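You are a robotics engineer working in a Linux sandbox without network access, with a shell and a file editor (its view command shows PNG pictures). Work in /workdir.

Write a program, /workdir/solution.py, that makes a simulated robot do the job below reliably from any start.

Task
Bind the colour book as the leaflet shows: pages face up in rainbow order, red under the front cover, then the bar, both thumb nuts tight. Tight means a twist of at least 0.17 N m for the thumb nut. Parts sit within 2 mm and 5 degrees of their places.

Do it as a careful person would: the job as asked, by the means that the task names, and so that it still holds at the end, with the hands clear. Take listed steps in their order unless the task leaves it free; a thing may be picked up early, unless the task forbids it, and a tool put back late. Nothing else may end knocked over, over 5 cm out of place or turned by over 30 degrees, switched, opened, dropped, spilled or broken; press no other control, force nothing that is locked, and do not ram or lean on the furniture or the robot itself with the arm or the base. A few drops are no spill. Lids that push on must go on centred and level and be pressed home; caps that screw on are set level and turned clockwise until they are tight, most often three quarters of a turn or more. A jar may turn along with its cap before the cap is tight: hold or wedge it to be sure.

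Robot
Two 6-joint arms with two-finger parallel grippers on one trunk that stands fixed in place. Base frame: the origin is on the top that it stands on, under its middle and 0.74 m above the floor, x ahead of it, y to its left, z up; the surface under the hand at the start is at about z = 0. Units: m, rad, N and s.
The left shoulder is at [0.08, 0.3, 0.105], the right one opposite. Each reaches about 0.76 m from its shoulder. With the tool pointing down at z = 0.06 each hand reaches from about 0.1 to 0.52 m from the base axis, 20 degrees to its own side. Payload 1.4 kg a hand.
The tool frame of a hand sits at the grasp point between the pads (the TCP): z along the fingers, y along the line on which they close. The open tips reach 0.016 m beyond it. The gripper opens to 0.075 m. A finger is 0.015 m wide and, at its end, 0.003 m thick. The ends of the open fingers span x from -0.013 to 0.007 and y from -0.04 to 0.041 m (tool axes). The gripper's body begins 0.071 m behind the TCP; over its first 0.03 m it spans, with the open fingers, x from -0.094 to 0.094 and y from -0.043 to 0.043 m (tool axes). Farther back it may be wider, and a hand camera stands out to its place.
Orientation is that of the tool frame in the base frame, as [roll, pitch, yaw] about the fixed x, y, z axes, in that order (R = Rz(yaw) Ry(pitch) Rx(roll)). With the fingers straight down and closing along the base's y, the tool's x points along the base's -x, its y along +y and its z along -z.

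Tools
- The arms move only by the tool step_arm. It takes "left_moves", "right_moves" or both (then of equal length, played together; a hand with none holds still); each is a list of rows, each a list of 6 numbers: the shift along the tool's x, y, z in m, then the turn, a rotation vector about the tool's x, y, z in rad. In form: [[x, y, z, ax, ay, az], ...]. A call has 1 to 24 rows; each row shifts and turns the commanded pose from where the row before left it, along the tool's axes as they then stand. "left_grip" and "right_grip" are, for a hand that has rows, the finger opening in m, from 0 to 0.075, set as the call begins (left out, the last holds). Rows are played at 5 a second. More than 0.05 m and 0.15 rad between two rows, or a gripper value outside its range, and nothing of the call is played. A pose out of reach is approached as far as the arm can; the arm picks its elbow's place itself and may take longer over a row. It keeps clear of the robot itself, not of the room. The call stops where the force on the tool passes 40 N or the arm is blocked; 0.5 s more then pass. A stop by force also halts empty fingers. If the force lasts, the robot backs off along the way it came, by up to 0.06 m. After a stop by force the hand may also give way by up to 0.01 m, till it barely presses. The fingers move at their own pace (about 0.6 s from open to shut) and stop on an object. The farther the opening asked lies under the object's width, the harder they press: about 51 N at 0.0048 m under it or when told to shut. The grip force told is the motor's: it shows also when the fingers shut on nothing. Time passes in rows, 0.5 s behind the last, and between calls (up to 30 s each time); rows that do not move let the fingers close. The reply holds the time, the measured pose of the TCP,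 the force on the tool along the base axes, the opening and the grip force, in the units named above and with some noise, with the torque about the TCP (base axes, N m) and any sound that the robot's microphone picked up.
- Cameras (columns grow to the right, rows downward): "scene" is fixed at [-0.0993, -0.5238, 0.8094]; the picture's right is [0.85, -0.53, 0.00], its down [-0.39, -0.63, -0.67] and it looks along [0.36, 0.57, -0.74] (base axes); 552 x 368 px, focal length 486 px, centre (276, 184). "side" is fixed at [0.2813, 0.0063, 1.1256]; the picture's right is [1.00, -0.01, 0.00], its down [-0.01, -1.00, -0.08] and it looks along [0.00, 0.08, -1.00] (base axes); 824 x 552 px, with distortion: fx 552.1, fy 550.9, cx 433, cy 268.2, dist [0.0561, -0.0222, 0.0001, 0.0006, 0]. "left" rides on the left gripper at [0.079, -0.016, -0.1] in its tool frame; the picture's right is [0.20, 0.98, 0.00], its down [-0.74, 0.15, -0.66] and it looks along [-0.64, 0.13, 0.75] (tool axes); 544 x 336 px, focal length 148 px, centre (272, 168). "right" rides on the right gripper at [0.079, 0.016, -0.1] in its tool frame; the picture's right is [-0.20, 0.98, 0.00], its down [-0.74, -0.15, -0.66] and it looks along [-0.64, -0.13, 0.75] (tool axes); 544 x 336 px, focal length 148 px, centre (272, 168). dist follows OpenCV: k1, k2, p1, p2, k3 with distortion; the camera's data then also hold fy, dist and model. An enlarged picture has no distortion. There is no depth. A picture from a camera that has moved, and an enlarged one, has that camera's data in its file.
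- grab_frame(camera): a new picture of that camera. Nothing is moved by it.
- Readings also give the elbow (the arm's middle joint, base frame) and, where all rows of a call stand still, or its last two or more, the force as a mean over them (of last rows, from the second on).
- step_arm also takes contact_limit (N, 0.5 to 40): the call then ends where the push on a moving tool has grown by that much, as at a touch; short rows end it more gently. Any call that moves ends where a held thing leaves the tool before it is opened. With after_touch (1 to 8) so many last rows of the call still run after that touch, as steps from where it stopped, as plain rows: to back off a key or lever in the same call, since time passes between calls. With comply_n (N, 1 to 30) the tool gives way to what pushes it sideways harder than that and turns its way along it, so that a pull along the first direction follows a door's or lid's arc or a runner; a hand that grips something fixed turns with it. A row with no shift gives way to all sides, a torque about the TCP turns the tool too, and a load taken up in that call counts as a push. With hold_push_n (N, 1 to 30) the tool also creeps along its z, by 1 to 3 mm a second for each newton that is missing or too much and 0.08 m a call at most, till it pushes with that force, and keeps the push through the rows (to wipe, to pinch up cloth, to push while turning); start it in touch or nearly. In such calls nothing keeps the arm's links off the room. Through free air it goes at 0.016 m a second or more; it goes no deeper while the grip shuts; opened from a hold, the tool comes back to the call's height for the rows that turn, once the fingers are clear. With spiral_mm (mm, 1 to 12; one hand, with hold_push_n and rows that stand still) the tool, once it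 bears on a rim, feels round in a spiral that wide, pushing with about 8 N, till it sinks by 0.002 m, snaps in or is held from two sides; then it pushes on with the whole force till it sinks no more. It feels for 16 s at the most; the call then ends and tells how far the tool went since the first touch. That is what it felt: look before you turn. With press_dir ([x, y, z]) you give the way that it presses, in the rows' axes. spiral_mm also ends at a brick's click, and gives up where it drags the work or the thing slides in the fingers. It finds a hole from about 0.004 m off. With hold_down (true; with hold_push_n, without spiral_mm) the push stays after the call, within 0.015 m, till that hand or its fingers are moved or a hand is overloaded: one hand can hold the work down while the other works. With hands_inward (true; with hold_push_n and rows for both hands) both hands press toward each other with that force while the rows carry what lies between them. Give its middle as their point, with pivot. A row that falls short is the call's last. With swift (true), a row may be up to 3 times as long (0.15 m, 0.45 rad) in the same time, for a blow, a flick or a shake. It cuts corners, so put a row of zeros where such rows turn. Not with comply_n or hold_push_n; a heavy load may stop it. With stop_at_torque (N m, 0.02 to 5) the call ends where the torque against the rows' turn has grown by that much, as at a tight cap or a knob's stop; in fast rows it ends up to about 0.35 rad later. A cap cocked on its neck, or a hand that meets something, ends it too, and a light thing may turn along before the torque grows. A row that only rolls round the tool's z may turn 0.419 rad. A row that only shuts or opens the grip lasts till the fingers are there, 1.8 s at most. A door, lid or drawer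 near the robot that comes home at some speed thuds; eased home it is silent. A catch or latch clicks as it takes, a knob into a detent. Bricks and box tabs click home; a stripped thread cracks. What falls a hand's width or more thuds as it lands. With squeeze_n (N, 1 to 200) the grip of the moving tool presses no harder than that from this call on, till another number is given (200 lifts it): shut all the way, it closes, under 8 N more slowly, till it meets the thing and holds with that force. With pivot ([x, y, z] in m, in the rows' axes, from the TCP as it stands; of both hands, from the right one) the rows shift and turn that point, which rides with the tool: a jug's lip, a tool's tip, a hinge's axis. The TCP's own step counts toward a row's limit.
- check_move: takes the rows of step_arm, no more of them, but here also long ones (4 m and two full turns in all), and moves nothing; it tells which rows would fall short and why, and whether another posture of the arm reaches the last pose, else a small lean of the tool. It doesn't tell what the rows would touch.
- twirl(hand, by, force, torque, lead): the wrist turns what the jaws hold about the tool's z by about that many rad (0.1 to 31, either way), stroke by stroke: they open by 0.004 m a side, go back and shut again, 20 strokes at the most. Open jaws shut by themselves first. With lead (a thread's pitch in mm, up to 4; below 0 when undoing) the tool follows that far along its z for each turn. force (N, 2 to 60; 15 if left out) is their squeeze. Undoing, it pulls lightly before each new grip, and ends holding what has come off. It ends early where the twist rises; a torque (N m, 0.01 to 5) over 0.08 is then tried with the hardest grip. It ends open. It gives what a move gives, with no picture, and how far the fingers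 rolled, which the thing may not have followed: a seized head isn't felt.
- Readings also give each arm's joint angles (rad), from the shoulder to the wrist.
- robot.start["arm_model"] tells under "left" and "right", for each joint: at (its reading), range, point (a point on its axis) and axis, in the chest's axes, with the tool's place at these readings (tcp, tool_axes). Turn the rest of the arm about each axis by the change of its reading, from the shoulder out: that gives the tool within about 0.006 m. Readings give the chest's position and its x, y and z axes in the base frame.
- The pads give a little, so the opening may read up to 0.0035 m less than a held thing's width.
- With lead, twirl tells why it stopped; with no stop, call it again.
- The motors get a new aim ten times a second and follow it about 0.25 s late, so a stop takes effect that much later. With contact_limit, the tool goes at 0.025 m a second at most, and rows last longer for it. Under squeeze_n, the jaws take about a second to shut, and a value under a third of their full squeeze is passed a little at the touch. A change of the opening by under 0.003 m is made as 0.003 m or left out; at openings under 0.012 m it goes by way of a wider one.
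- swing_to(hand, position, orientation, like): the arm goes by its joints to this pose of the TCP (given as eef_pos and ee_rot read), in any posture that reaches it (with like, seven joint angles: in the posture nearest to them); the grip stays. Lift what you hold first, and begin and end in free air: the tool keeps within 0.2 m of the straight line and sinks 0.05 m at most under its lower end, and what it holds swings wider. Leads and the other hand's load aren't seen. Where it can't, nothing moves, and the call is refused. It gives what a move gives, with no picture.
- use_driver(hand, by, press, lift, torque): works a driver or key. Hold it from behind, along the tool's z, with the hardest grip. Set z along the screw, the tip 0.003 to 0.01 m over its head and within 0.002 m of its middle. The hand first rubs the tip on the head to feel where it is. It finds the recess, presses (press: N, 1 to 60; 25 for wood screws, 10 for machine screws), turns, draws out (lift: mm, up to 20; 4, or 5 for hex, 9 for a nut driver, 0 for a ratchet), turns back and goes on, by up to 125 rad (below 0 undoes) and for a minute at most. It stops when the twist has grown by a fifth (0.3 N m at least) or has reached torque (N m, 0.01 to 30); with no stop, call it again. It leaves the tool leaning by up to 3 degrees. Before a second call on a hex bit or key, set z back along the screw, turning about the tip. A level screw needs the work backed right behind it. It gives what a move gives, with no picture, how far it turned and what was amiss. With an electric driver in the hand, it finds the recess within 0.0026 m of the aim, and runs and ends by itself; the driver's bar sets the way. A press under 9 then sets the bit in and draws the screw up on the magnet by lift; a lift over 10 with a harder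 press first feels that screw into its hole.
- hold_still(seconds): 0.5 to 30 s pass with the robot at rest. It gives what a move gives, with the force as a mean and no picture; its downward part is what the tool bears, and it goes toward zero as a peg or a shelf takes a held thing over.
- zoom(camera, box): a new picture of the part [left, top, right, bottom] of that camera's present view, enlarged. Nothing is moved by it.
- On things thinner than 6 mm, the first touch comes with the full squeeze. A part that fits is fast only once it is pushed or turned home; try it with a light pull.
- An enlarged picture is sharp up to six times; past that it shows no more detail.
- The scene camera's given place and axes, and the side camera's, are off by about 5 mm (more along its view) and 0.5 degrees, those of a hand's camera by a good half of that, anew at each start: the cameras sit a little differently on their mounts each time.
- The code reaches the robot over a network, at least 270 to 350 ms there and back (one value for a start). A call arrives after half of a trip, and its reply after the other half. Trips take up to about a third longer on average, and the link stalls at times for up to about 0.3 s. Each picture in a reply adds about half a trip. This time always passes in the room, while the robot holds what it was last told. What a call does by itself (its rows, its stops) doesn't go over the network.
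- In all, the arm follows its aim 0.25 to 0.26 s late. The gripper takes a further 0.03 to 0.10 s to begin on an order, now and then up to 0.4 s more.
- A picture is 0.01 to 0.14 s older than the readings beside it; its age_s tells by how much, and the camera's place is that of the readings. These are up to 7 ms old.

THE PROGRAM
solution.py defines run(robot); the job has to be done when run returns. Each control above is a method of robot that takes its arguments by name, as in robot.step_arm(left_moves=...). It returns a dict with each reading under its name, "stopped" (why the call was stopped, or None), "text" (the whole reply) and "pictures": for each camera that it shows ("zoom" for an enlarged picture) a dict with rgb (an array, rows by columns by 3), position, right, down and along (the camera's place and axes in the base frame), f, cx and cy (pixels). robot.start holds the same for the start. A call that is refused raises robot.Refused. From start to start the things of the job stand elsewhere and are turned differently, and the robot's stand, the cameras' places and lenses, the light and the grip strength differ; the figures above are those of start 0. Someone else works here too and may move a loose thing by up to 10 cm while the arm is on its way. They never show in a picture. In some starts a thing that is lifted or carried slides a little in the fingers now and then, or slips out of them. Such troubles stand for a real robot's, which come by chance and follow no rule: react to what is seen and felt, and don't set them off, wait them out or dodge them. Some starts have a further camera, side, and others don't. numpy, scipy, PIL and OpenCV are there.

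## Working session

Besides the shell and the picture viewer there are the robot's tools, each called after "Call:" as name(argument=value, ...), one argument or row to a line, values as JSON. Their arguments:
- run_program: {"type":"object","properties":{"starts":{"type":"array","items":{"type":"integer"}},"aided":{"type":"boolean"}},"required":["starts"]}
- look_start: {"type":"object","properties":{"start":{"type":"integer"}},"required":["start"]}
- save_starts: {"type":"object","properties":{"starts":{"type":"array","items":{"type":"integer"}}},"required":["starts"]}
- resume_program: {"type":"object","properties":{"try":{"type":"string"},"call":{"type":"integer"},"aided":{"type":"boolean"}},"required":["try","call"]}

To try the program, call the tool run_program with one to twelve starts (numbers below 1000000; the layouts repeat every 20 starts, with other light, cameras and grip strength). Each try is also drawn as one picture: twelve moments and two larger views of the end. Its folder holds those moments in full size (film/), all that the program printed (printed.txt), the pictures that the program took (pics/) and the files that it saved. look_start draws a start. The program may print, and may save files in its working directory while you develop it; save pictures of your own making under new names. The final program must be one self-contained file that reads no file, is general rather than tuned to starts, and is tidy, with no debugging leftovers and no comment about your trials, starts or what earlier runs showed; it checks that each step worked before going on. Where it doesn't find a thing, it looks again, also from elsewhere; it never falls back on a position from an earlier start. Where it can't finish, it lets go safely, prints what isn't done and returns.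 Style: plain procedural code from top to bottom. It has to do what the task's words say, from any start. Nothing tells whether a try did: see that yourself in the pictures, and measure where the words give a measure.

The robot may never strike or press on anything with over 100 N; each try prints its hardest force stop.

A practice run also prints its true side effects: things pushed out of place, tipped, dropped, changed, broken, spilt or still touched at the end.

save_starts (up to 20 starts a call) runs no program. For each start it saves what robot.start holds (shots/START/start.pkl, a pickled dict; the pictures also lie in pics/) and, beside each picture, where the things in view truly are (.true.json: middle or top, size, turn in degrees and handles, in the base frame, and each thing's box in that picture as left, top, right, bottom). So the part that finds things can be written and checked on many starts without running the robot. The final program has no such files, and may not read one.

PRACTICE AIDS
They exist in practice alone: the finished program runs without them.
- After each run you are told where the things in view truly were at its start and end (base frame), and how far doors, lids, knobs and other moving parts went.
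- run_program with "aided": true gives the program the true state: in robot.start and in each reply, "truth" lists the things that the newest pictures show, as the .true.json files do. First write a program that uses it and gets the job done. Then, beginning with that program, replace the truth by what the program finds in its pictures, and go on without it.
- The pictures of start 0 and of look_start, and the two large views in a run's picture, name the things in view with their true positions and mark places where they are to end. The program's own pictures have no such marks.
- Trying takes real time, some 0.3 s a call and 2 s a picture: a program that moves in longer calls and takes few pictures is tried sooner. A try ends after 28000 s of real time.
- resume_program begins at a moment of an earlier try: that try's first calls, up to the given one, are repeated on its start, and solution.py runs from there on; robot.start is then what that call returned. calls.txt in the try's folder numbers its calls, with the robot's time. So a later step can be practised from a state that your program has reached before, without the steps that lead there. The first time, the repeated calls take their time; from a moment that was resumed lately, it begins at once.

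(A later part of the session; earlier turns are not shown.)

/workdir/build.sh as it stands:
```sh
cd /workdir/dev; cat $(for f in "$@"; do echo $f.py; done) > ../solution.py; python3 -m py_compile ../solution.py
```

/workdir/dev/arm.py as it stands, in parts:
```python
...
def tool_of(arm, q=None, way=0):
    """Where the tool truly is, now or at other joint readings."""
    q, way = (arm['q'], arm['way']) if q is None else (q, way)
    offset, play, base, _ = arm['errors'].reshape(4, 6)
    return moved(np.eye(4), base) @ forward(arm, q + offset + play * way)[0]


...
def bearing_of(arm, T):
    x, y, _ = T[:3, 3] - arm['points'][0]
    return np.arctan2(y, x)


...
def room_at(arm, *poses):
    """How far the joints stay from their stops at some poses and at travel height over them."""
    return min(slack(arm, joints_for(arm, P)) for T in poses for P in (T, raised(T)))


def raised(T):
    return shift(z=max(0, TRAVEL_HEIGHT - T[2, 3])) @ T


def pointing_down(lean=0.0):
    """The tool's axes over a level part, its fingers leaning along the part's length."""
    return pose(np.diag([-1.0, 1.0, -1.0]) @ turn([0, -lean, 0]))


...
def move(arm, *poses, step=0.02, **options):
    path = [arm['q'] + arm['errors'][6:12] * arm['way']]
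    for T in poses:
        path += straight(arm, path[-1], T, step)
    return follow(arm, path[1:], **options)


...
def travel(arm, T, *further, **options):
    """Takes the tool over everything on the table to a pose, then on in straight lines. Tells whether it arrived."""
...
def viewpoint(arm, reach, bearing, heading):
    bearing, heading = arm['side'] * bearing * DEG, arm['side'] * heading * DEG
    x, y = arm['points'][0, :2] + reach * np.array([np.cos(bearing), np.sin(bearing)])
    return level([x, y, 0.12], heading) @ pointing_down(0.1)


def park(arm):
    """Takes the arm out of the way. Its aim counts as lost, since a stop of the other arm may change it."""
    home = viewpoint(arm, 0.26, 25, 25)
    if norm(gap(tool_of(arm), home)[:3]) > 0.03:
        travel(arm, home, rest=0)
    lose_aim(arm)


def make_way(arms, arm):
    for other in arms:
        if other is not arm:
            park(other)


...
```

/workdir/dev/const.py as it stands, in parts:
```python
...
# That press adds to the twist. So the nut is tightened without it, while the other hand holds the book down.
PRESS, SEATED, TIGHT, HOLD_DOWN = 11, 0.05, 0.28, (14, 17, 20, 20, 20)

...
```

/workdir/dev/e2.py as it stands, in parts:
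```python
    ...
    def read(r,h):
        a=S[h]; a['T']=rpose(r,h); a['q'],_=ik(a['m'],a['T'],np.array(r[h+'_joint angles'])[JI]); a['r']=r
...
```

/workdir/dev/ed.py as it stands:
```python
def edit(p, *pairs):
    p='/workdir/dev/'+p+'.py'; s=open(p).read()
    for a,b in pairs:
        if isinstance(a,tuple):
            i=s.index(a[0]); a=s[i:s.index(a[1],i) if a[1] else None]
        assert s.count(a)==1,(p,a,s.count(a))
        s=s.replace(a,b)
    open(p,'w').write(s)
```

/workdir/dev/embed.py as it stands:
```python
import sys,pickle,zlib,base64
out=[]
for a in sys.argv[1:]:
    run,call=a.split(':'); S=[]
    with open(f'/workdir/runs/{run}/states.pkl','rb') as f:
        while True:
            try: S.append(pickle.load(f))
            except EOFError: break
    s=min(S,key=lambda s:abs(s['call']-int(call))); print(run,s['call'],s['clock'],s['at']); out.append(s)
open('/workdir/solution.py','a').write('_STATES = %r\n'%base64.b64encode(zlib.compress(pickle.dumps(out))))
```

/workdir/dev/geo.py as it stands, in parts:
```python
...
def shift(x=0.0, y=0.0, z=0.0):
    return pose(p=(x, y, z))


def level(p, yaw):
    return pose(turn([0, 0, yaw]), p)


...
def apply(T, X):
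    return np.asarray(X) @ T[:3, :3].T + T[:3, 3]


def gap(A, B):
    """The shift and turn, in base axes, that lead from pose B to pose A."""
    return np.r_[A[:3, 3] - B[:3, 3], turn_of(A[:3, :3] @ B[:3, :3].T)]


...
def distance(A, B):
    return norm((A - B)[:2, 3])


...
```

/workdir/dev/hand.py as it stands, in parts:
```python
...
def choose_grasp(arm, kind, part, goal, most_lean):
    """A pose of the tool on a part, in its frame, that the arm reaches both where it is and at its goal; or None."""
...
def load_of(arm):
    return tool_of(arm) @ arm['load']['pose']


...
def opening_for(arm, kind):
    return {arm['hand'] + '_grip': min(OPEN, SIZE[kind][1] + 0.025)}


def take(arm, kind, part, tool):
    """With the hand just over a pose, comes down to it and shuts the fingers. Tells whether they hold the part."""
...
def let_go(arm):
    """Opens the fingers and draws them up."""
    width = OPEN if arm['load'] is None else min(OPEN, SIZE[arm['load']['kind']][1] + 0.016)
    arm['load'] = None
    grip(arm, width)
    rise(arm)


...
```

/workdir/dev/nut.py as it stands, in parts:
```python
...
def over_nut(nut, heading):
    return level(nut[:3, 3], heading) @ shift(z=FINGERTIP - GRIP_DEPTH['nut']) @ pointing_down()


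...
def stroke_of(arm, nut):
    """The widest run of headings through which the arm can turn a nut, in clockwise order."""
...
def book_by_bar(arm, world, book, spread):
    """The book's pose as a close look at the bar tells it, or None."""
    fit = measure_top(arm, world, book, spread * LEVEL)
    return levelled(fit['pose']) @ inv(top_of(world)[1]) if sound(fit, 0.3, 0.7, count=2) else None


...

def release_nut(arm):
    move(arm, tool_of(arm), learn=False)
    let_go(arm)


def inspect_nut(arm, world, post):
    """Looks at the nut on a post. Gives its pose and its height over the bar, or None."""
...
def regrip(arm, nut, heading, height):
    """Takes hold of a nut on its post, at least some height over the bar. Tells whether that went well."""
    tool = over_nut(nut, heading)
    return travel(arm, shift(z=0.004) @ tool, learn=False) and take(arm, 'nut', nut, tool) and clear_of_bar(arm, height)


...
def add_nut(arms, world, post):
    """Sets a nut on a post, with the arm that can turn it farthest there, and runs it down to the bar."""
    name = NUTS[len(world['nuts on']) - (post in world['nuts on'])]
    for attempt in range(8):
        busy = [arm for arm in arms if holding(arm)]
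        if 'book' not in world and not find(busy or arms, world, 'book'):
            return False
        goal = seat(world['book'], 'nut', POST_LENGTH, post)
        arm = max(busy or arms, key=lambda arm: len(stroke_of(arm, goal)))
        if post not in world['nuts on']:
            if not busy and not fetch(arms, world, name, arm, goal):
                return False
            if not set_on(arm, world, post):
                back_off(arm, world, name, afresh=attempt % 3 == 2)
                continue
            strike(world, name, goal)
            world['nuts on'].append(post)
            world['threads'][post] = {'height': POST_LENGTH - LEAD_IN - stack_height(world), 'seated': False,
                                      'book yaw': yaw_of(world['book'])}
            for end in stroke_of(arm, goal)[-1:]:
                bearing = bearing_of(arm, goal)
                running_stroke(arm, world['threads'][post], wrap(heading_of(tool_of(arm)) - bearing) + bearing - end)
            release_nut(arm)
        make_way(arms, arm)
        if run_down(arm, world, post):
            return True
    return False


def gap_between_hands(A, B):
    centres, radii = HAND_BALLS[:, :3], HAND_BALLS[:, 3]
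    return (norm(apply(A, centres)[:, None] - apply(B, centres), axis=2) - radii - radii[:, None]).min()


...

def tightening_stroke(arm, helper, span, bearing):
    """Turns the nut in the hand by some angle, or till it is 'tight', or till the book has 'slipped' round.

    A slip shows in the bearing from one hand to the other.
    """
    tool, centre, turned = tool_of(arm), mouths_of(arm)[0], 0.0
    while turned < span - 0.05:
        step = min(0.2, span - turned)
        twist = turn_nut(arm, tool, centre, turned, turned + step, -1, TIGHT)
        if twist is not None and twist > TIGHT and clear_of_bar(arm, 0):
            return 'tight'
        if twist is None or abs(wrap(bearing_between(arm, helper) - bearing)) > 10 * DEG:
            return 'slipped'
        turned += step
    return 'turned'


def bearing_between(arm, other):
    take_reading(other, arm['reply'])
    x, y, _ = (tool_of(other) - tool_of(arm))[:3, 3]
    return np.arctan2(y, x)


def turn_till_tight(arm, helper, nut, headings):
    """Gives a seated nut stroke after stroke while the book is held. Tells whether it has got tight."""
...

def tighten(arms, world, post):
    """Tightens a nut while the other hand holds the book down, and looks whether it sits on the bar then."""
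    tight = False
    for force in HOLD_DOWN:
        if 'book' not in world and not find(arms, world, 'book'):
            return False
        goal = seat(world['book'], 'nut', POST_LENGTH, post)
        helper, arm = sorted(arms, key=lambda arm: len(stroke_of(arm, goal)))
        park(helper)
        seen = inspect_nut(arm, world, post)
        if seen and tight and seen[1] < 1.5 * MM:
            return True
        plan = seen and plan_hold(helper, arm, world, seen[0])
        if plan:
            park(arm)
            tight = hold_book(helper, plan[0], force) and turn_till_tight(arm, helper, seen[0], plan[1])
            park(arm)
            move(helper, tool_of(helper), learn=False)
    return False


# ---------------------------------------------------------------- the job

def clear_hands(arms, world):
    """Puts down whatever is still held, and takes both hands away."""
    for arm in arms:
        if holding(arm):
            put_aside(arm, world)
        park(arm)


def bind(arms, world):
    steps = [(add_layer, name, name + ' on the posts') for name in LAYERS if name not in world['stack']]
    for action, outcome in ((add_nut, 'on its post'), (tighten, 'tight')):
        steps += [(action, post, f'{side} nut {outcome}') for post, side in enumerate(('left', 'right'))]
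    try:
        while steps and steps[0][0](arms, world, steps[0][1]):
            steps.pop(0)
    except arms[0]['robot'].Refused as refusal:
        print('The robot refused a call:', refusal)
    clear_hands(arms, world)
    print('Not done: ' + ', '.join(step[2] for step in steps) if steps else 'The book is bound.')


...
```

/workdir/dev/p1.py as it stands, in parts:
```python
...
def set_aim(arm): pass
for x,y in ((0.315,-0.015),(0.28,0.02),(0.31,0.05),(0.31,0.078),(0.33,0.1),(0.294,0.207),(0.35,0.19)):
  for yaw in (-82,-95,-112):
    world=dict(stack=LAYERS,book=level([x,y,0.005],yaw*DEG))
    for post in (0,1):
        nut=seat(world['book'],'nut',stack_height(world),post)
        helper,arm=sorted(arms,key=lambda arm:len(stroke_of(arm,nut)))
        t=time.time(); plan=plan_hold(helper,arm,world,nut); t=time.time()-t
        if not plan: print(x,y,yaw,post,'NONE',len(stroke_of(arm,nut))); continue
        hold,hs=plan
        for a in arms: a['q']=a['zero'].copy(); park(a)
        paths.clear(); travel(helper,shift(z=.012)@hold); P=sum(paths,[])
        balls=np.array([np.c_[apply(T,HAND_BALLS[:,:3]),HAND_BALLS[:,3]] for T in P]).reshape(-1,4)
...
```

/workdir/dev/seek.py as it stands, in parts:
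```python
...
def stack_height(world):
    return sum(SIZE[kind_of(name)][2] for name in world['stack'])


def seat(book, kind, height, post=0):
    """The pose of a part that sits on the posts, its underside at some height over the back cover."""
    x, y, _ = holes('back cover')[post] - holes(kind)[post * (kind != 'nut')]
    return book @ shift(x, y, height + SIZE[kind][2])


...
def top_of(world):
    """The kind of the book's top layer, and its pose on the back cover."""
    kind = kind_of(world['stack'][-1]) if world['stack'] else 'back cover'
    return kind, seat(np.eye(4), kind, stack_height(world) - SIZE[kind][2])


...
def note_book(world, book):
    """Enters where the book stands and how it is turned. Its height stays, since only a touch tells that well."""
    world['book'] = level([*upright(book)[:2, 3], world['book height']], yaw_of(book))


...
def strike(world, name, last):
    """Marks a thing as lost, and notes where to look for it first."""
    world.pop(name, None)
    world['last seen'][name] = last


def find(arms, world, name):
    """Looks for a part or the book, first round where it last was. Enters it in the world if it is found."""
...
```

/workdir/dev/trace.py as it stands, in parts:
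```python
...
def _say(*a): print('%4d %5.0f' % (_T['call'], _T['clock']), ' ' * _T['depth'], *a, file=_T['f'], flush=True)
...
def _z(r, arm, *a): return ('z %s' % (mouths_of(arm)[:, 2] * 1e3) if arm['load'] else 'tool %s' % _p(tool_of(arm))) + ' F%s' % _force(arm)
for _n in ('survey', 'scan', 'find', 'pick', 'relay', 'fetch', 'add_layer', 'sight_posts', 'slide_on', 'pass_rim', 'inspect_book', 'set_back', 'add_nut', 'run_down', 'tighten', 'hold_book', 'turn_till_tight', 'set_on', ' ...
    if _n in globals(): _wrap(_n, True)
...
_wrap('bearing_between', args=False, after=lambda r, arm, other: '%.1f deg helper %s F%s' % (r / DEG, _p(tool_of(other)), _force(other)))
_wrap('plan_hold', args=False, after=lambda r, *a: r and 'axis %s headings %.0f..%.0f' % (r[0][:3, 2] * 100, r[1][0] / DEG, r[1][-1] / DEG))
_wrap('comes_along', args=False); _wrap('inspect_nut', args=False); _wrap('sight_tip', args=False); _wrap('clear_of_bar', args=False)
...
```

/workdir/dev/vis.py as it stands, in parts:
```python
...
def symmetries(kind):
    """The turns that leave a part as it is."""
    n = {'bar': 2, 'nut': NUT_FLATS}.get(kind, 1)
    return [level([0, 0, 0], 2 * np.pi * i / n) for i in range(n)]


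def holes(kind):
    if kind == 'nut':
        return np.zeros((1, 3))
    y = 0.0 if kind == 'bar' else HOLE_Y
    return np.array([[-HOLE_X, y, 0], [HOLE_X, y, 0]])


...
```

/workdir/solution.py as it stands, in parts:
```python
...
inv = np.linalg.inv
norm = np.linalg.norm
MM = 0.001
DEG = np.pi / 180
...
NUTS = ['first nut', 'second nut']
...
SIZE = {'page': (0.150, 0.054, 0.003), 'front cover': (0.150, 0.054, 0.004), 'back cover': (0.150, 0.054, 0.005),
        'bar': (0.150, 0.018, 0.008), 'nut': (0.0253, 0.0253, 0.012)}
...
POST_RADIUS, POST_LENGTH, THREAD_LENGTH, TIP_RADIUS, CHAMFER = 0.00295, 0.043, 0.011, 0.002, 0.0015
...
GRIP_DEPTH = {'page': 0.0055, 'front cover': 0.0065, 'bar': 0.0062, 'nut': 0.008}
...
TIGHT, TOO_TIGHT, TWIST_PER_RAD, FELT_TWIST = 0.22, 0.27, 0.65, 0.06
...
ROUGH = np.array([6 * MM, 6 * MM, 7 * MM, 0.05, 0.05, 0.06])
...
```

```bash
cd /workdir && python3 - <<'EOF'
import sys; sys.path.insert(0,'dev')
from ed import edit
edit('nut',
 (("def gap_between_hands","def tightening_stroke"),'''# ---------------------------------------------------------------- tightening

def look_at_book(arm, world):
    """Looks at the bound book from over its bar. A book that isn't there is struck from the world."""
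    before = world['book']
    book = book_by_bar(arm, world, before, ROUGH) 
    book = book_by_bar(arm, world, before, ROUGH * [2, 2, 1, 1, 1, 3]) if book is None else book
    if book is None:
        strike(world, 'book', before)
    else:
        note_book(world, book)
    return book is not None


def slide_book(arms, world, place):
    """Slides the book to a place by its bar, unless it is seen to stand there."""
    top = top_of(world)[1]
    for _ in range(6):
        if 'book' not in world and not find(arms, world, 'book'):
            return False
        grasps = [(arm, choose_grasp(arm, 'bar', world['book'] @ top, place @ top, 10)) for arm in arms]
        arm, grasp = max(grasps, key=lambda pair: pair[1] is not None)
        if grasp is None:
            return False
        make_way(arms, arm)
        travel(arm, shift(z=0.025) @ world['book'] @ top @ grasp, **opening_for(arm, 'bar'))
        if not look_at_book(arm, world):
            continue
        if distance(world['book'], place) < 0.008 and abs(gap(world['book'], place)[5]) < 4 * DEG:
            return True
        bar = world['book'] @ top
        if move(arm, shift(z=0.02) @ bar @ grasp, bar @ grasp, step=0.012) and take(arm, 'bar', bar, bar @ grasp):
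            move(arm, place @ top @ grasp, step=0.01, learn=False)
            note_book(world, load_of(arm) @ inv(top))
        let_go(arm)
    return False


def gap_between_hands(A, B):
    centres, radii = HAND_BALLS[:, :3], HAND_BALLS[:, 3]
    return (norm(apply(A, centres)[:, None] - apply(B, centres), axis=2) - radii - radii[:, None]).min()


def holds_on(arm, spot):
    """The poses in which an arm can set its shut fingers on a spot, its hand low, on its side and clear of the trunk."""
    shoulder = arm['points'][0, :2]
    for aside, roll in product(range(-50, 51, 10), (-90, 90)):
        tool = (level(spot[:3, 3], bearing_of(arm, spot) + aside * DEG) @ pointing_down(HOLD_LEAN)
                @ level([0, 0, -FINGERTIP], roll * DEG))
        forearm = np.linspace(shoulder, apply(tool, WRIST)[:2], 12)
        if (tool[:3, 2] @ spot[:3, 1] > 0.4 and norm(forearm, axis=1).min() > 0.1
                and norm(forearm[-1] - shoulder * [1, -1]) > 0.15 and room_at(arm, tool) > 0.15):
            yield tool


def plan_hold(arms, world, book, post):
    """Which arm holds the book at some place, in what pose, and which turns a nut, through what headings; or None."""
    nut, plans = seat(book, 'nut', stack_height(world), post), []
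    helper, arm = sorted(arms, key=lambda arm: len(stroke_of(arm, nut)))
    stroke = stroke_of(arm, nut)
    spot = book @ shift(-holes('back cover')[post, 0], -0.009, stack_height(world) - SIZE['bar'][2])
    for hold in holds_on(helper, spot):
        gaps, runs = [gap_between_hands(hold, over_nut(nut, heading)) for heading in stroke], [[]]
        for heading, room in zip(stroke, gaps):
            runs.append(runs[-1] + [heading] if room > 0.03 else [])
        headings = max(runs, key=len)
        if len(headings) > 24:
            plans.append((len(headings) + 100 * min(gaps), helper, hold, arm, headings))
    return max(plans, key=lambda plan: plan[0])[1:] if plans else None


def way_in(arm, hold):
    """A pose from which the hand reaches out to a hold without swinging wide."""
    bearing = arm['side'] * bearing_of(arm, hold) / DEG
    return viewpoint(arm, 0.27, bearing, bearing)


def hold_book(arm, hold, force):
    """Sets the fingers down and presses ever harder. Tells whether they have come to rest on the front cover."""
    down = travel(arm, way_in(arm, hold), **{arm['hand'] + '_grip': 0.0}) and travel(arm, shift(z=0.012) @ hold)
    for share in (0, 0.15, 0.4, 0.7, 1):
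        down = down and move(arm, hold, step=0.004, learn=False, push=share * force)
    return down and norm(gap(tool_of(arm), hold)[:3]) < 0.02


'''),
 (("def tighten(","# ---------------------------------------------------------------- the job"),'''def set_up_hold(arms, world, post):
    """Plans how to hold the book for a nut, sliding it to where both hands have room if they haven't; or None."""
    home = world['home']
    places = [home] + [shift(-0.03) @ home @ level([0, 0, 0], angle * DEG) for angle in (30, -30, 45, -45, 60, -60)]
    if 'book' not in world and not find(arms, world, 'book'):
        return None
    if not plan_hold(arms, world, world['book'], post):
        for place in places:
            if plan_hold(arms, world, place, post) and not slide_book(arms, world, place):
                return None
            if plan_hold(arms, world, world['book'], post):
                break
    return plan_hold(arms, world, world['book'], post)


def tighten(arms, world, post):
    """Tightens a nut while the other hand holds the book down, and looks whether it sits on the bar then."""
    tight, force = False, HOLD_DOWN[0]
    for _ in range(12):
        plan = set_up_hold(arms, world, post)
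        if plan is None:
            return False
        (helper, hold, arm, headings), book = plan, world['book']
        park(helper)
        seen = inspect_nut(arm, world, post)
        if seen and tight and seen[1] < 1.5 * MM:
            return True
        if seen and distance(world['book'], book) < 0.01 and abs(gap(world['book'], book)[5]) < 4 * DEG:
            park(arm)
            hold = world['book'] @ inv(book) @ hold
            tight = hold_book(helper, hold, force) and turn_till_tight(arm, helper, seen[0], headings)
            park(arm)
            move(helper, tool_of(helper), learn=False)
            travel(helper, way_in(helper, hold))
            force = min(force + 3, HOLD_DOWN[1])
    return False


'''),
 ("""    name = NUTS[len(world['nuts on']) - (post in world['nuts on'])]
""","""    name = NUTS[len(world['nuts on']) - (post in world['nuts on'])]
"""),
 ("""        goal = seat(world['book'], 'nut', POST_LENGTH, post)
        arm = max(busy""","""        world.setdefault('home', world['book'])
        goal = seat(world['book'], 'nut', POST_LENGTH, post)
        arm = max(busy"""))
edit('const',("PRESS, SEATED, TIGHT, HOLD_DOWN = 11, 0.05, 0.28, (14, 17, 20, 20, 20)","PRESS, SEATED, TIGHT, HOLD_DOWN, HOLD_LEAN = 11, 0.05, 0.28, (13, 19), 60 * DEG"))
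s=open('dev/p1.py').read()
s=s.replace("for yaw in (-82,-95,-112):","for yaw in (-35,-50,-65,-82,-95,-112):").replace("level([x,y,0.005],yaw*DEG)","level([x-0.03*(yaw>-70),y,0.005],yaw*DEG)")
s=s.replace("plan=plan_hold(helper,arm,world,nut)","plan=plan_hold(arms,world,world['book'],post)").replace("hold,hs=plan","helper,hold,arm,hs=plan").replace("paths.clear(); travel(helper,shift","paths.clear(); travel(helper,way_in(helper,hold)); travel(helper,shift")
s=s.replace("(0.28,0.02),(0.31,0.05),","")
open('dev/p1.py','w').write(s)
EOF
python3 dev/p1.py
```

```text
0.315 -0.015 -35 0 NONE 45
0.315 -0.015 -35 1 NONE 45
0.315 -0.015 -50 0 NONE 45
0.315 -0.015 -50 1 NONE 45
0.315 -0.015 -65 0 NONE 45
0.315 -0.015 -65 1 r along -48 az -34 lean 60 roll 1 hs 104..-66 of 225 gaps 299 30 30 50 maxx 419 minz 31 pole 68 t0.3
0.315 -0.015 -82 0 l along 48 az 53 lean 60 roll 1 hs 65..-70 of 225 gaps 376 47 35 35 maxx 419 minz 31 pole 182 t0.3
0.315 -0.015 -82 1 r along -48 az -38 lean 60 roll -1 hs 86..-69 of 225 gaps 349 31 31 38 maxx 419 minz 31 pole 138 t0.3
0.315 -0.015 -95 0 l along 48 az 55 lean 60 roll 1 hs 66..-79 of 225 gaps 369 45 35 35 maxx 419 minz 31 pole 174 t0.3
0.315 -0.015 -95 1 r along -48 az -57 lean 60 roll -1 hs 71..-69 of 225 gaps 359 31 31 53 maxx 419 minz 31 pole 173 t0.3
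0.315 -0.015 -112 0 l along 48 az 37 lean 60 roll -1 hs 66..-99 of 225 gaps 335 52 36 36 maxx 419 minz 31 pole 119 t0.3
0.315 -0.015 -112 1 r along -48 az -75 lean 60 roll -1 hs 53..-67 of 225 gaps 368 32 32 36 maxx 419 minz 31 pole 206 t0.3
0.31 0.078 -35 0 NONE 45
0.31 0.078 -35 1 NONE 45
0.31 0.078 -50 0 NONE 45
0.31 0.078 -50 1 NONE 45
0.31 0.078 -65 0 l along 48 az 65 lean 60 roll 1 hs 72..-53 of 225 gaps 318 51 35 35 maxx 419 minz 31 pole 142 t0.4
0.31 0.078 -65 1 NONE 45
0.31 0.078 -82 0 l along 48 az 63 lean 60 roll 1 hs 77..-68 of 225 gaps 326 45 35 35 maxx 419 minz 31 pole 152 t0.4
0.31 0.078 -82 1 NONE 45
0.31 0.078 -95 0 l along 48 az 44 lean 60 roll 1 hs 77..-83 of 225 gaps 307 47 35 35 maxx 419 minz 31 pole 122 t0.4
0.31 0.078 -95 1 NONE 45
0.31 0.078 -112 0 l along 48 az 36 lean 60 roll 1 hs 77..-98 of 225 gaps 287 56 34 34 maxx 418 minz 31 pole 101 t0.3
0.31 0.078 -112 1 NONE 45
0.33 0.1 -35 0 NONE 45
0.33 0.1 -35 1 NONE 45
0.33 0.1 -50 0 NONE 45
0.33 0.1 -50 1 NONE 45
0.33 0.1 -65 0 l along 48 az 74 lean 60 roll 1 hs 78..-52 of 225 gaps 314 50 35 35 maxx 419 minz 31 pole 159 t0.4
0.33 0.1 -65 1 NONE 45
0.33 0.1 -82 0 l along 48 az 63 lean 60 roll 1 hs 82..-68 of 225 gaps 321 45 35 35 maxx 419 minz 31 pole 158 t0.4
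0.33 0.1 -82 1 NONE 45
0.33 0.1 -95 0 l along 48 az 44 lean 60 roll 1 hs 82..-83 of 225 gaps 283 50 35 35 maxx 419 minz 31 pole 131 t0.4
0.33 0.1 -95 1 NONE 45
0.33 0.1 -112 0 l along 48 az 36 lean 60 roll 1 hs 82..-98 of 225 gaps 261 60 35 35 maxx 419 minz 31 pole 112 t0.3
0.33 0.1 -112 1 NONE 45
0.294 0.207 -35 0 NONE 45
0.294 0.207 -35 1 NONE 45
0.294 0.207 -50 0 l along 48 az 84 lean 60 roll 1 hs 97..-38 of 225 gaps 217 47 35 35 maxx 418 minz 31 pole 119 t0.4
0.294 0.207 -50 1 NONE 45
0.294 0.207 -65 0 l along 48 az 75 lean 60 roll 1 hs 98..-52 of 225 gaps 221 45 35 35 maxx 418 minz 31 pole 105 t0.4
0.294 0.207 -65 1 NONE 45
0.294 0.207 -82 0 l along 48 az 53 lean 60 roll 1 hs 100..-70 of 225 gaps 205 53 35 35 maxx 418 minz 31 pole 98 t0.4
0.294 0.207 -82 1 NONE 45
0.294 0.207 -95 0 l along 48 az 54 lean 60 roll 1 hs 100..-80 of 225 gaps 207 60 35 35 maxx 418 minz 31 pole 91 t0.4
0.294 0.207 -95 1 NONE 45
0.294 0.207 -112 0 NONE 45
0.294 0.207 -112 1 NONE 45
0.35 0.19 -35 0 NONE 45
0.35 0.19 -35 1 NONE 45
0.35 0.19 -50 0 l along 48 az 98 lean 60 roll 1 hs 96..-34 of 225 gaps 234 50 36 36 maxx 468 minz 31 pole 163 t0.4
0.35 0.19 -50 1 NONE 45
0.35 0.19 -65 0 l along 48 az 68 lean 60 roll 1 hs 97..-53 of 225 gaps 236 44 35 35 maxx 418 minz 31 pole 138 t0.4
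0.35 0.19 -65 1 NONE 45
0.35 0.19 -82 0 l along 48 az 67 lean 60 roll 1 hs 99..-66 of 225 gaps 238 50 35 35 maxx 422 minz 31 pole 146 t0.4
0.35 0.19 -82 1 NONE 45
0.35 0.19 -95 0 l along 48 az 48 lean 60 roll 1 hs 98..-82 of 225 gaps 204 62 35 35 maxx 418 minz 31 pole 125 t0.4
0.35 0.19 -95 1 NONE 45
0.35 0.19 -112 0 l along 48 az 40 lean 60 roll -1 hs 97..-98 of 225 gaps 160 81 37 37 maxx 418 minz 31 pole 82 t0.3
0.35 0.19 -112 1 NONE 45
```

```bash
cd /workdir && sed -i 's/if room > 0.03 else/if room > 0.015 else/' dev/nut.py && python3 dev/p1.py | grep " 1 [lrN]"
```

```text
0.315 -0.015 -35 1 NONE 45
0.315 -0.015 -50 1 NONE 45
0.315 -0.015 -65 1 r along -48 az -34 lean 60 roll 1 hs 154..-66 of 225 gaps 299 24 24 29 maxx 419 minz 31 pole 68 t0.3
0.315 -0.015 -82 1 r along -48 az -48 lean 60 roll -1 hs 151..-69 of 225 gaps 351 33 33 32 maxx 419 minz 31 pole 151 t0.3
0.315 -0.015 -95 1 r along -48 az -67 lean 60 roll -1 hs 151..-69 of 225 gaps 360 48 48 32 maxx 419 minz 31 pole 187 t0.3
0.315 -0.015 -112 1 r along -48 az -75 lean 60 roll -1 hs 153..-67 of 225 gaps 368 67 64 33 maxx 419 minz 31 pole 206 t0.3
0.31 0.078 -35 1 l along -48 az 66 lean 60 roll -1 hs 69..-66 of 225 gaps 236 19 19 24 maxx 418 minz 31 pole 75 t0.3
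0.31 0.078 -50 1 NONE 45
0.31 0.078 -65 1 NONE 45
0.31 0.078 -82 1 NONE 45
0.31 0.078 -95 1 NONE 45
0.31 0.078 -112 1 r along -48 az -84 lean 60 roll -1 hs 163..-57 of 225 gaps 431 74 73 32 maxx 420 minz 31 pole 266 t0.3
0.33 0.1 -35 1 l along -48 az 45 lean 60 roll 1 hs 74..-76 of 225 gaps 233 34 23 23 maxx 418 minz 31 pole 71 t0.4
0.33 0.1 -50 1 NONE 45
0.33 0.1 -65 1 NONE 45
0.33 0.1 -82 1 NONE 45
0.33 0.1 -95 1 NONE 45
0.33 0.1 -112 1 NONE 45
0.294 0.207 -35 1 NONE 45
0.294 0.207 -50 1 NONE 45
0.294 0.207 -65 1 NONE 45
0.294 0.207 -82 1 NONE 45
0.294 0.207 -95 1 NONE 45
0.294 0.207 -112 1 NONE 45
0.35 0.19 -35 1 l along -48 az 57 lean 60 roll -1 hs 88..-82 of 225 gaps 130 47 25 25 maxx 418 minz 31 pole 78 t0.4
0.35 0.19 -50 1 NONE 45
0.35 0.19 -65 1 NONE 45
0.35 0.19 -82 1 NONE 45
0.35 0.19 -95 1 NONE 45
0.35 0.19 -112 1 NONE 45
```

```bash
cd /workdir && python3 - <<'EOF'
import sys; sys.path.insert(0,'dev')
from ed import edit
edit('nut',("spot[:3, 1] > 0.4 and norm(forearm, axis=1).min() > 0.1","spot[:3, 1] > 0.4 and norm(forearm, axis=1).min() > 0.085"))
s=open('dev/p1.py').read()
s=s.replace("(-35,-50,-65,-82,-95,-112)","(0,-15,-30,-45,-60,-90)").replace("x-0.03*(yaw>-70)","x-0.02*(yaw>-70)").replace("for post in (0,1)","for post in (1,)").replace("(0.315,-0.015),","(0.27,0.21),(0.29,0.1),")
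open('dev/p1.py','w').write(s)
EOF
python3 dev/p1.py
```

```text
0.27 0.21 0 1 l along -48 az 74 lean 60 roll -1 hs 93..-127 of 225 gaps 175 49 23 23 maxx 418 minz 31 pole 49 t0.4
0.27 0.21 -15 1 l along -48 az 75 lean 60 roll -1 hs 91..-69 of 225 gaps 167 35 21 21 maxx 418 minz 31 pole 51 t0.5
0.27 0.21 -30 1 NONE 45
0.27 0.21 -45 1 NONE 45
0.27 0.21 -60 1 NONE 45
0.27 0.21 -90 1 NONE 45
0.29 0.1 0 1 l along -48 az 57 lean 60 roll -1 hs 75..-145 of 225 gaps 234 62 30 30 maxx 418 minz 31 pole 42 t0.4
0.29 0.1 -15 1 l along -48 az 58 lean 60 roll -1 hs 73..-147 of 225 gaps 226 47 23 23 maxx 418 minz 31 pole 41 t0.4
0.29 0.1 -30 1 l along -48 az 58 lean 60 roll -1 hs 71..-84 of 225 gaps 217 34 24 24 maxx 418 minz 31 pole 36 t0.4
0.29 0.1 -45 1 NONE 45
0.29 0.1 -60 1 NONE 45
0.29 0.1 -90 1 NONE 45
0.31 0.078 0 1 l along -48 az 54 lean 60 roll -1 hs 74..-146 of 225 gaps 245 66 31 31 maxx 418 minz 31 pole 58 t0.4
0.31 0.078 -15 1 l along -48 az 55 lean 60 roll -1 hs 72..-148 of 225 gaps 237 52 24 24 maxx 418 minz 31 pole 56 t0.4
0.31 0.078 -30 1 l along -48 az 55 lean 60 roll -1 hs 71..-94 of 225 gaps 228 38 21 21 maxx 418 minz 31 pole 52 t0.4
0.31 0.078 -45 1 l along -48 az 55 lean 60 roll -1 hs 69..-81 of 225 gaps 219 27 22 22 maxx 418 minz 31 pole 50 t0.3
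0.31 0.078 -60 1 NONE 45
0.31 0.078 -90 1 NONE 45
0.33 0.1 0 1 l along -48 az 53 lean 60 roll -1 hs 79..-141 of 225 gaps 228 70 30 30 maxx 418 minz 31 pole 60 t0.4
0.33 0.1 -15 1 l along -48 az 53 lean 60 roll -1 hs 77..-143 of 225 gaps 219 57 25 25 maxx 418 minz 31 pole 56 t0.4
0.33 0.1 -30 1 l along -48 az 54 lean 60 roll -1 hs 75..-95 of 225 gaps 209 44 22 22 maxx 418 minz 31 pole 55 t0.4
0.33 0.1 -45 1 l along -48 az 54 lean 60 roll -1 hs 73..-82 of 225 gaps 199 32 23 23 maxx 418 minz 31 pole 57 t0.4
0.33 0.1 -60 1 NONE 45
0.33 0.1 -90 1 NONE 45
0.294 0.207 0 1 l along -48 az 72 lean 60 roll -1 hs 94..-126 of 225 gaps 169 54 24 24 maxx 418 minz 31 pole 64 t0.4
0.294 0.207 -15 1 l along -48 az 72 lean 60 roll -1 hs 92..-73 of 225 gaps 159 40 22 22 maxx 418 minz 31 pole 66 t0.5
0.294 0.207 -30 1 l along -48 az 72 lean 60 roll -1 hs 89..-61 of 225 gaps 149 28 23 23 maxx 418 minz 31 pole 71 t0.4
0.294 0.207 -45 1 NONE 45
0.294 0.207 -60 1 NONE 45
0.294 0.207 -90 1 NONE 45
0.35 0.19 0 1 l along -48 az 45 lean 60 roll -1 hs 94..-126 of 225 gaps 138 79 34 34 maxx 418 minz 31 pole 59 t0.4
0.35 0.19 -15 1 l along -48 az 46 lean 60 roll -1 hs 92..-128 of 225 gaps 128 75 37 37 maxx 418 minz 31 pole 66 t0.4
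0.35 0.19 -30 1 l along -48 az 46 lean 60 roll -1 hs 90..-130 of 225 gaps 117 69 29 29 maxx 418 minz 31 pole 75 t0.4
0.35 0.19 -45 1 l along -48 az 46 lean 60 roll -1 hs 87..-98 of 225 gaps 106 59 20 20 maxx 418 minz 31 pole 87 t0.4
0.35 0.19 -60 1 NONE 45
0.35 0.19 -90 1 NONE 45
```

```bash
cd /workdir && python3 - <<'EOF'
import sys; sys.path.insert(0,'dev')
from ed import edit
edit('nut',
 (("def look_at_book","def gap_between_hands"),'''def stands_at(book, place):
    return distance(book, place) < 0.008 and abs(gap(book, place)[5]) < 4 * DEG


def slide_book(arms, world, offset):
    """Slides the book by its bar, till it is seen at some offset from its home."""
    top, place = top_of(world)[1], world['home'] @ offset
    grasps = [top @ end @ shift(z=FINGERTIP - GRIP_DEPTH['bar']) @ pointing_down() for end in symmetries('bar')]
    for _ in range(8):
        if 'book' not in world and not find(arms, world, 'book'):
            return False
        before = world['book']
        arm, grasp = max(product(arms, grasps), key=lambda one: room_at(one[0], before @ one[1], place @ one[1]))
        make_way(arms, arm)
        travel(arm, raised(before @ grasp), **opening_for(arm, 'bar'))
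        book = book_by_bar(arm, world, before, ROUGH)
        if book is None:
            strike(world, 'book', before)
            continue
        note_book(world, book)
        if stands_at(book, place):
            return True
        if distance(book, before) < 0.012 and move(arm, world['book'] @ grasp, step=0.012, learn=False):
            if take(arm, 'bar', world['book'] @ top, world['book'] @ grasp):
                move(arm, place @ grasp, step=0.01, learn=False)
                note_book(world, load_of(arm) @ inv(top))
            release(arm)
    return False


'''),
 (("def set_up_hold","def tighten("),'''def set_up_hold(arms, world, post):
    """Plans how to hold the book for a nut, first sliding it round if the hands have no room; None if that fails."""
    if 'book' not in world and not find(arms, world, 'book'):
        return None
    for angle, nearer in product((0, -25, 25, 50, -50, 70, -70, 90, -90), (0, 0.03)):
        offset = level([0, -nearer, 0], angle * DEG)
        if plan_hold(arms, world, world['book'], post):
            break
        if plan_hold(arms, world, world['home'] @ offset, post) and not slide_book(arms, world, offset):
            return None
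    return plan_hold(arms, world, world['book'], post)


'''),
 ("if seen and distance(world['book'], book) < 0.01 and abs(gap(world['book'], book)[5]) < 4 * DEG:","if seen and stands_at(world['book'], book):"),
 ("    try:\n        while steps","    steps.append((slide_book, np.eye(4), 'book back in its place'))\n    try:\n        while steps"))
s=open('dev/nut.py').read().replace('release_nut','release'); open('dev/nut.py','w').write(s)
edit('trace',("'run_down', ","'run_down', 'slide_book', "),("r and 'axis %s headings %.0f..%.0f' % (r[0][:3, 2] * 100, r[1][0] / DEG, r[1][-1] / DEG)","r and 'axis %s headings %.0f..%.0f' % (r[1][:3, 2] * 100, r[3][0] / DEG, r[3][-1] / DEG)"))
EOF
cat > dev/e15.py <<'EOF'


def experiment(arms, world):
    global TIGHT
    world['home'] = level(world['book'][:3, 3], -90 * DEG)
    add_nut(arms, world, 1)
    tighten(arms, world, 0)
    tighten(arms, world, 1)
    _say('OVER again')
    tighten(arms, world, 0)
    TIGHT = 0.7
    _say('OVER more')
    plan = set_up_hold(arms, world, 1); helper, hold, arm, headings = plan
    park(helper); seen = inspect_nut(arm, world, 1); park(arm)
    hold_book(helper, hold, 22)
    for k in range(3):
        regrip(arm, seen[0], headings[0], 0)
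        r = tightening_stroke(arm, helper, headings[0] - headings[-1], bearing_between(arm, helper))
        release(arm)
        if r != 'turned': break
    park(arm); move(helper, tool_of(helper), learn=False); travel(helper, way_in(helper, hold))
    slide_book(arms, world, np.eye(4))
    clear_hands(arms, world)
EOF
sh build.sh const geo vis det arm seek hand nut trace e15 && python3 dev/embed.py 029_start45:861
```

```text
029_start45 861 1482.7 ('add_nut', 1)
```

Call:
resume_program(
  try="029_start45",
  call=861,
  aided=true,
)

```text
start 45: the program ran to its end; ended at 3030 s after 670 calls; force stops 0; side effects: none; picture: runs/036_start45/film.png
truly, at the start (base frame, m): back cover middle [0.347, -0.005, 0.024], turned -90.0 degrees; pink page middle [0.364, 0.222, 0.016], turned -1.0 degrees; purple page middle [0.39, -0.411, 0.016], turned 0.0 degrees; blue page middle [0.39, -0.159, 0.016], turned 0.0 degrees; green page middle [0.366, 0.39, 0.016], turned -1.0 degrees; yellow page middle [0.362, 0.138, 0.016], turned -1.0 degrees; orange page middle [0.39, -0.327, 0.016], turned 0.0 degrees; red page middle [0.365, 0.306, 0.016], turned -1.0 degrees; front cover middle [0.39, -0.243, 0.016], turned 0.0 degrees; binding bar middle [0.239, 0.216, 0.01], turned -91.0 degrees; thumb nut middle [0.265, -0.175, 0.012], turned 180.0 degrees; thumb nut middle [0.249, -0.254, 0.012], turned -29.0 degrees; right page board middle [0.35, -0.285, 0.007], turned -90.0 degrees; left page board middle [0.324, 0.265, 0.007], turned -91.0 degrees; blue t-shirt middle [0.611, 0.389, 0.036], its own corners (two of the hem, then the upper outer ends) [[0.532, 0.385, 0.005], [0.604, 0.393, 0.005], [0.66, 0.291, 0.005], [0.556, 0.466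, 0.005]], the middle of its top edge [0.695, 0.367, 0.009], 21% lying open; washing basket middle [0.608, 0.38, 0.03], turned -90.0 degrees
truly, at the end (base frame, m): back cover middle [0.308, 0.016, 0.024], turned -97.0 degrees; pink page middle [0.308, 0.016, 0.006], turned -97.0 degrees; purple page middle [0.308, 0.016, 0.009], turned -97.0 degrees; green page middle [0.308, 0.016, 0.015], turned -97.0 degrees; yellow page middle [0.308, 0.016, 0.018], turned -97.0 degrees; orange page middle [0.308, 0.016, 0.021], turned -97.0 degrees; red page middle [0.308, 0.017, 0.024], turned -97.0 degrees; front cover middle [0.308, 0.017, 0.028], turned -97.0 degrees; binding bar middle [0.326, 0.015, 0.034], turned -97.0 degrees; thumb nut middle [0.332, 0.062, 0.044], turned -47.0 degrees; thumb nut middle [0.32, -0.033, 0.044], turned -165.0 degrees; left page board middle [0.323, 0.278, 0.007], turned -91.0 degrees; right page board middle [0.35, -0.285, 0.007], turned -90.0 degrees; blue t-shirt middle [0.611, 0.389, 0.036], its own corners (two of the hem, then the upper outer ends) [[0.532, 0.385, 0.005], [0.604, 0.393, 0.005], [0.66, 0.291, 0.005], [0.556, 0.466, 0.005]], the middle of its top edge [0.695, 0.367, 0.009], 21% lying open; washing basket middle [0.608, 0.38, 0.03], turned -90.0 degrees
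```

```bash
cd /workdir && cat runs/036*/printed.txt; grep -h "OVER\|TEXT\|STOP\|tighten\|hold\|slide_book\|run_down\|Error" runs/036*/trace.txt | cut -c1-200 | head -70
```

```text
 917  1593   > run_down L  1
1070  1943   < run_down  = True 
1070  1943  STATE ('tighten', 0)
1070  1943  > tighten [L R]  0
1070  1943     plan_hold  = [R (253.0 -27.7 38.1 y-56.1 t120.0) L [1.1827 1.0954 1.0081 0.9209 0.8336 0.7463 0.6591 0.5718 0.4845]] axis [ 71.9  48.3 -50. ] headings 68..-152
1070  1943     plan_hold  = [R (253.0 -27.7 38.1 y-56.1 t120.0) L [1.1827 1.0954 1.0081 0.9209 0.8336 0.7463 0.6591 0.5718 0.4845]] axis [ 71.9  48.3 -50. ] headings 68..-152
1074  1952   > hold_book R (254.1 -28.2 38.1 y-56.2 t120.0) 13
1082  1972   < hold_book  = True 
1091  1988      tightening_stroke  = tight 
1100  2008     plan_hold  = [R (254.1 -28.2 38.1 y-56.3 t120.0) L [1.1837 1.0964 1.0092 0.9219 0.8346 0.7474 0.6601 0.5728 0.4856]] axis [ 72.1  48.  -50. ] headings 68..-152
1100  2008     plan_hold  = [R (254.1 -28.2 38.1 y-56.3 t120.0) L [1.1837 1.0964 1.0092 0.9219 0.8346 0.7474 0.6601 0.5728 0.4856]] axis [ 72.1  48.  -50. ] headings 68..-152
1105  2017  < tighten  = True 
1105  2017  STATE ('tighten', 1)
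1105  2017  > tighten [L R]  1
1105  2017     plan_hold  = [L (306.8 80.2 38.1 y-173.2 t120.0) R [2.7810 2.6937 2.6064 2.5192 2.4319 2.3446 2.2574 2.1701 2.0828]] axis [ 10.3 -86.  -50. ] headings 159..-61
1105  2017     plan_hold  = [L (306.8 80.2 38.1 y-173.2 t120.0) R [2.7810 2.6937 2.6064 2.5192 2.4319 2.3446 2.2574 2.1701 2.0828]] axis [ 10.3 -86.  -50. ] headings 159..-61
1111  2034   > hold_book L (305.5 88.0 38.1 y-171.8 t120.0) 13
1119  2053   < hold_book  = True 
1134  2087      tightening_stroke  = slipped 
1143  2107     plan_hold  = [L (305.6 88.1 38.1 y-172.3 t120.0) R [2.7913 2.7041 2.6168 2.5295 2.4423 2.3550 2.2677 2.1805 2.0932]] axis [ 11.6 -85.8 -50. ] headings 160..-60
1143  2107     plan_hold  = [L (305.6 88.1 38.1 y-172.3 t120.0) R [2.7913 2.7041 2.6168 2.5295 2.4423 2.3550 2.2677 2.1805 2.0932]] axis [ 11.6 -85.8 -50. ] headings 160..-60
1148  2116     plan_hold  = [L (317.9 89.9 38.1 y179.0 t120.0) R [2.8492 2.7620 2.6747 2.5874 2.5002 2.4129 2.3257 2.2384 2.1511]] axis [ -1.5 -86.6 -50. ] headings 163..-57
1148  2116     plan_hold  = [L (317.9 89.9 38.1 y179.0 t120.0) R [2.8492 2.7620 2.6747 2.5874 2.5002 2.4129 2.3257 2.2384 2.1511]] axis [ -1.5 -86.6 -50. ] headings 163..-57
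1152  2127   > hold_book L (318.4 90.4 38.1 y179.0 t120.0) 16
1160  2146   < hold_book  = True 
1172  2174      tightening_stroke  = slipped 
1182  2198     plan_hold  = [L (318.4 90.4 38.1 y179.2 t120.0) R [2.8491 2.7619 2.6746 2.5873 2.5001 2.4128 2.3255 2.2383 2.1510]] axis [ -1.3 -86.6 -50. ] headings 163..-57
1182  2198     plan_hold  = [L (318.4 90.4 38.1 y179.2 t120.0) R [2.8491 2.7619 2.6746 2.5873 2.5001 2.4128 2.3255 2.2383 2.1510]] axis [ -1.3 -86.6 -50. ] headings 163..-57
1187  2208     plan_hold  = [L (319.7 93.4 38.1 y179.7 t120.0) R [2.9178 2.8305 2.7432 2.6560 2.5687 2.4814 2.3942 2.3069 2.2196]] axis [ -0.5 -86.6 -50. ] headings 167..-53
1187  2208     plan_hold  = [L (319.7 93.4 38.1 y179.7 t120.0) R [2.9178 2.8305 2.7432 2.6560 2.5687 2.4814 2.3942 2.3069 2.2196]] axis [ -0.5 -86.6 -50. ] headings 167..-53
1193  2228   > hold_book L (318.7 93.0 38.1 y179.6 t120.0) 19
1201  2247   < hold_book  = True 
1211  2272      tightening_stroke  = slipped 
1221  2295     plan_hold  = [L (318.7 93.0 38.1 y179.5 t120.0) R [2.9200 2.8327 2.7454 2.6582 2.5709 2.4836 2.3964 2.3091 2.2218]] axis [ -0.7 -86.6 -50. ] headings 167..-53
1221  2295     plan_hold  = [L (318.7 93.0 38.1 y179.5 t120.0) R [2.9200 2.8327 2.7454 2.6582 2.5709 2.4836 2.3964 2.3091 2.2218]] axis [ -0.7 -86.6 -50. ] headings 167..-53
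1229  2312     plan_hold  = [L (319.9 92.9 38.1 y179.6 t120.0) R [2.9750 2.8878 2.8005 2.7132 2.6260 2.5387 2.4514 2.3642 2.2769]] axis [ -0.5 -86.6 -50. ] headings 170..-50
1229  2312     plan_hold  = [L (319.9 92.9 38.1 y179.6 t120.0) R [2.9750 2.8878 2.8005 2.7132 2.6260 2.5387 2.4514 2.3642 2.2769]] axis [ -0.5 -86.6 -50. ] headings 170..-50
1234  2326   > hold_book L (319.1 92.6 38.1 y179.7 t120.0) 19
1242  2345   < hold_book  = True 
1255  2374      tightening_stroke  = slipped 
1265  2398     plan_hold  = [L (319.1 92.6 38.1 y179.5 t120.0) R [2.9765 2.8892 2.8020 2.7147 2.6274 2.5402 2.4529 2.3656 2.2784]] axis [ -0.7 -86.6 -50. ] headings 171..-49
1265  2398     plan_hold  = [L (319.1 92.6 38.1 y179.5 t120.0) R [2.9765 2.8892 2.8020 2.7147 2.6274 2.5402 2.4529 2.3656 2.2784]] axis [ -0.7 -86.6 -50. ] headings 171..-49
1273  2415     plan_hold  = None None
1273  2415     plan_hold  = [L (275.6 73.1 38.1 y54.0 t120.0) R [1.6877 1.6005 1.5132 1.4259 1.3387 1.2514 1.1641 1.0769 0.9896]] axis [ 70. -51. -50.] headings 97..-63
1273  2415   > slide_book [L R]  (0.0 0.0 0.0 y0.0 t0.0)
1288  2454   < slide_book  = True 
1288  2454     plan_hold  = [L (277.6 70.4 38.1 y53.9 t120.0) R [1.5977 1.5104 1.4231 1.3359 1.2486 1.1613 1.0741 0.9868 0.8995]] axis [ 70. -51. -50.] headings 92..-63
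1288  2454     plan_hold  = [L (277.6 70.4 38.1 y53.9 t120.0) R [1.5977 1.5104 1.4231 1.3359 1.2486 1.1613 1.0741 0.9868 0.8995]] axis [ 70. -51. -50.] headings 92..-63
1295  2473   > hold_book L (277.3 76.3 38.1 y55.3 t120.0) 19
1303  2493   < hold_book  = True 
1318  2525    STOP step_arm stopped in row 4 (right hand): the held thing left the tool; the commanded pose is now the measured one
1318  2525      tightening_stroke  = slipped 
1325  2543     plan_hold  = [L (277.4 76.4 38.1 y54.6 t120.0) R [1.6058 1.5186 1.4313 1.3440 1.2568 1.1695 1.0822 0.9950 0.9077]] axis [ 70.6 -50.1 -50. ] headings 92..-63
1325  2543     plan_hold  = [L (277.4 76.4 38.1 y54.6 t120.0) R [1.6058 1.5186 1.4313 1.3440 1.2568 1.1695 1.0822 0.9950 0.9077]] axis [ 70.6 -50.1 -50. ] headings 92..-63
1330  2553     plan_hold  = [L (286.8 86.3 38.1 y-164.5 t120.0) R [2.7950 2.7078 2.6205 2.5332 2.4460 2.3587 2.2714 2.1842 2.0969]] axis [ 23.1 -83.5 -50. ] headings 160..-60
1330  2553     plan_hold  = [L (286.8 86.3 38.1 y-164.5 t120.0) R [2.7950 2.7078 2.6205 2.5332 2.4460 2.3587 2.2714 2.1842 2.0969]] axis [ 23.1 -83.5 -50. ] headings 160..-60
1334  2562   > hold_book L (286.4 87.2 38.1 y-164.4 t120.0) 19
1342  2582   < hold_book  = True 
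1358  2618      tightening_stroke  = slipped 
1367  2637     plan_hold  = [L (286.4 87.2 38.1 y-164.5 t120.0) R [2.7969 2.7097 2.6224 2.5351 2.4479 2.3606 2.2733 2.1861 2.0988]] axis [ 23.2 -83.4 -50. ] headings 160..-60
1367  2637     plan_hold  = [L (286.4 87.2 38.1 y-164.5 t120.0) R [2.7969 2.7097 2.6224 2.5351 2.4479 2.3606 2.2733 2.1861 2.0988]] axis [ 23.2 -83.4 -50. ] headings 160..-60
1372  2647  < tighten  = False 
1372  2647  OVER again
1372  2647  STATE ('tighten', 0)
1372  2647  > tighten [L R]  0
1372  2647     plan_hold  = None None
1372  2647     plan_hold  = [R (279.7 -42.7 38.1 y149.9 t120.0) L [1.1726 1.0853 0.9981 0.9108 0.8235 0.7363 0.6490 0.5617 0.4745]] axis [ 43.4  74.9 -50. ] headings 67..-153
1372  2647   > slide_book [L R]  (0.0 0.0 0.0 y0.0 t0.0)
1387  2681   < slide_book  = True 
1387  2681     plan_hold  = [R (278.9 -44.9 38.1 y149.8 t120.0) L [1.1679 1.0806 0.9934 0.9061 0.8188 0.7316 0.6443 0.5570 0.4698]] axis [ 43.6  74.8 -50. ] headings 67..-153
```

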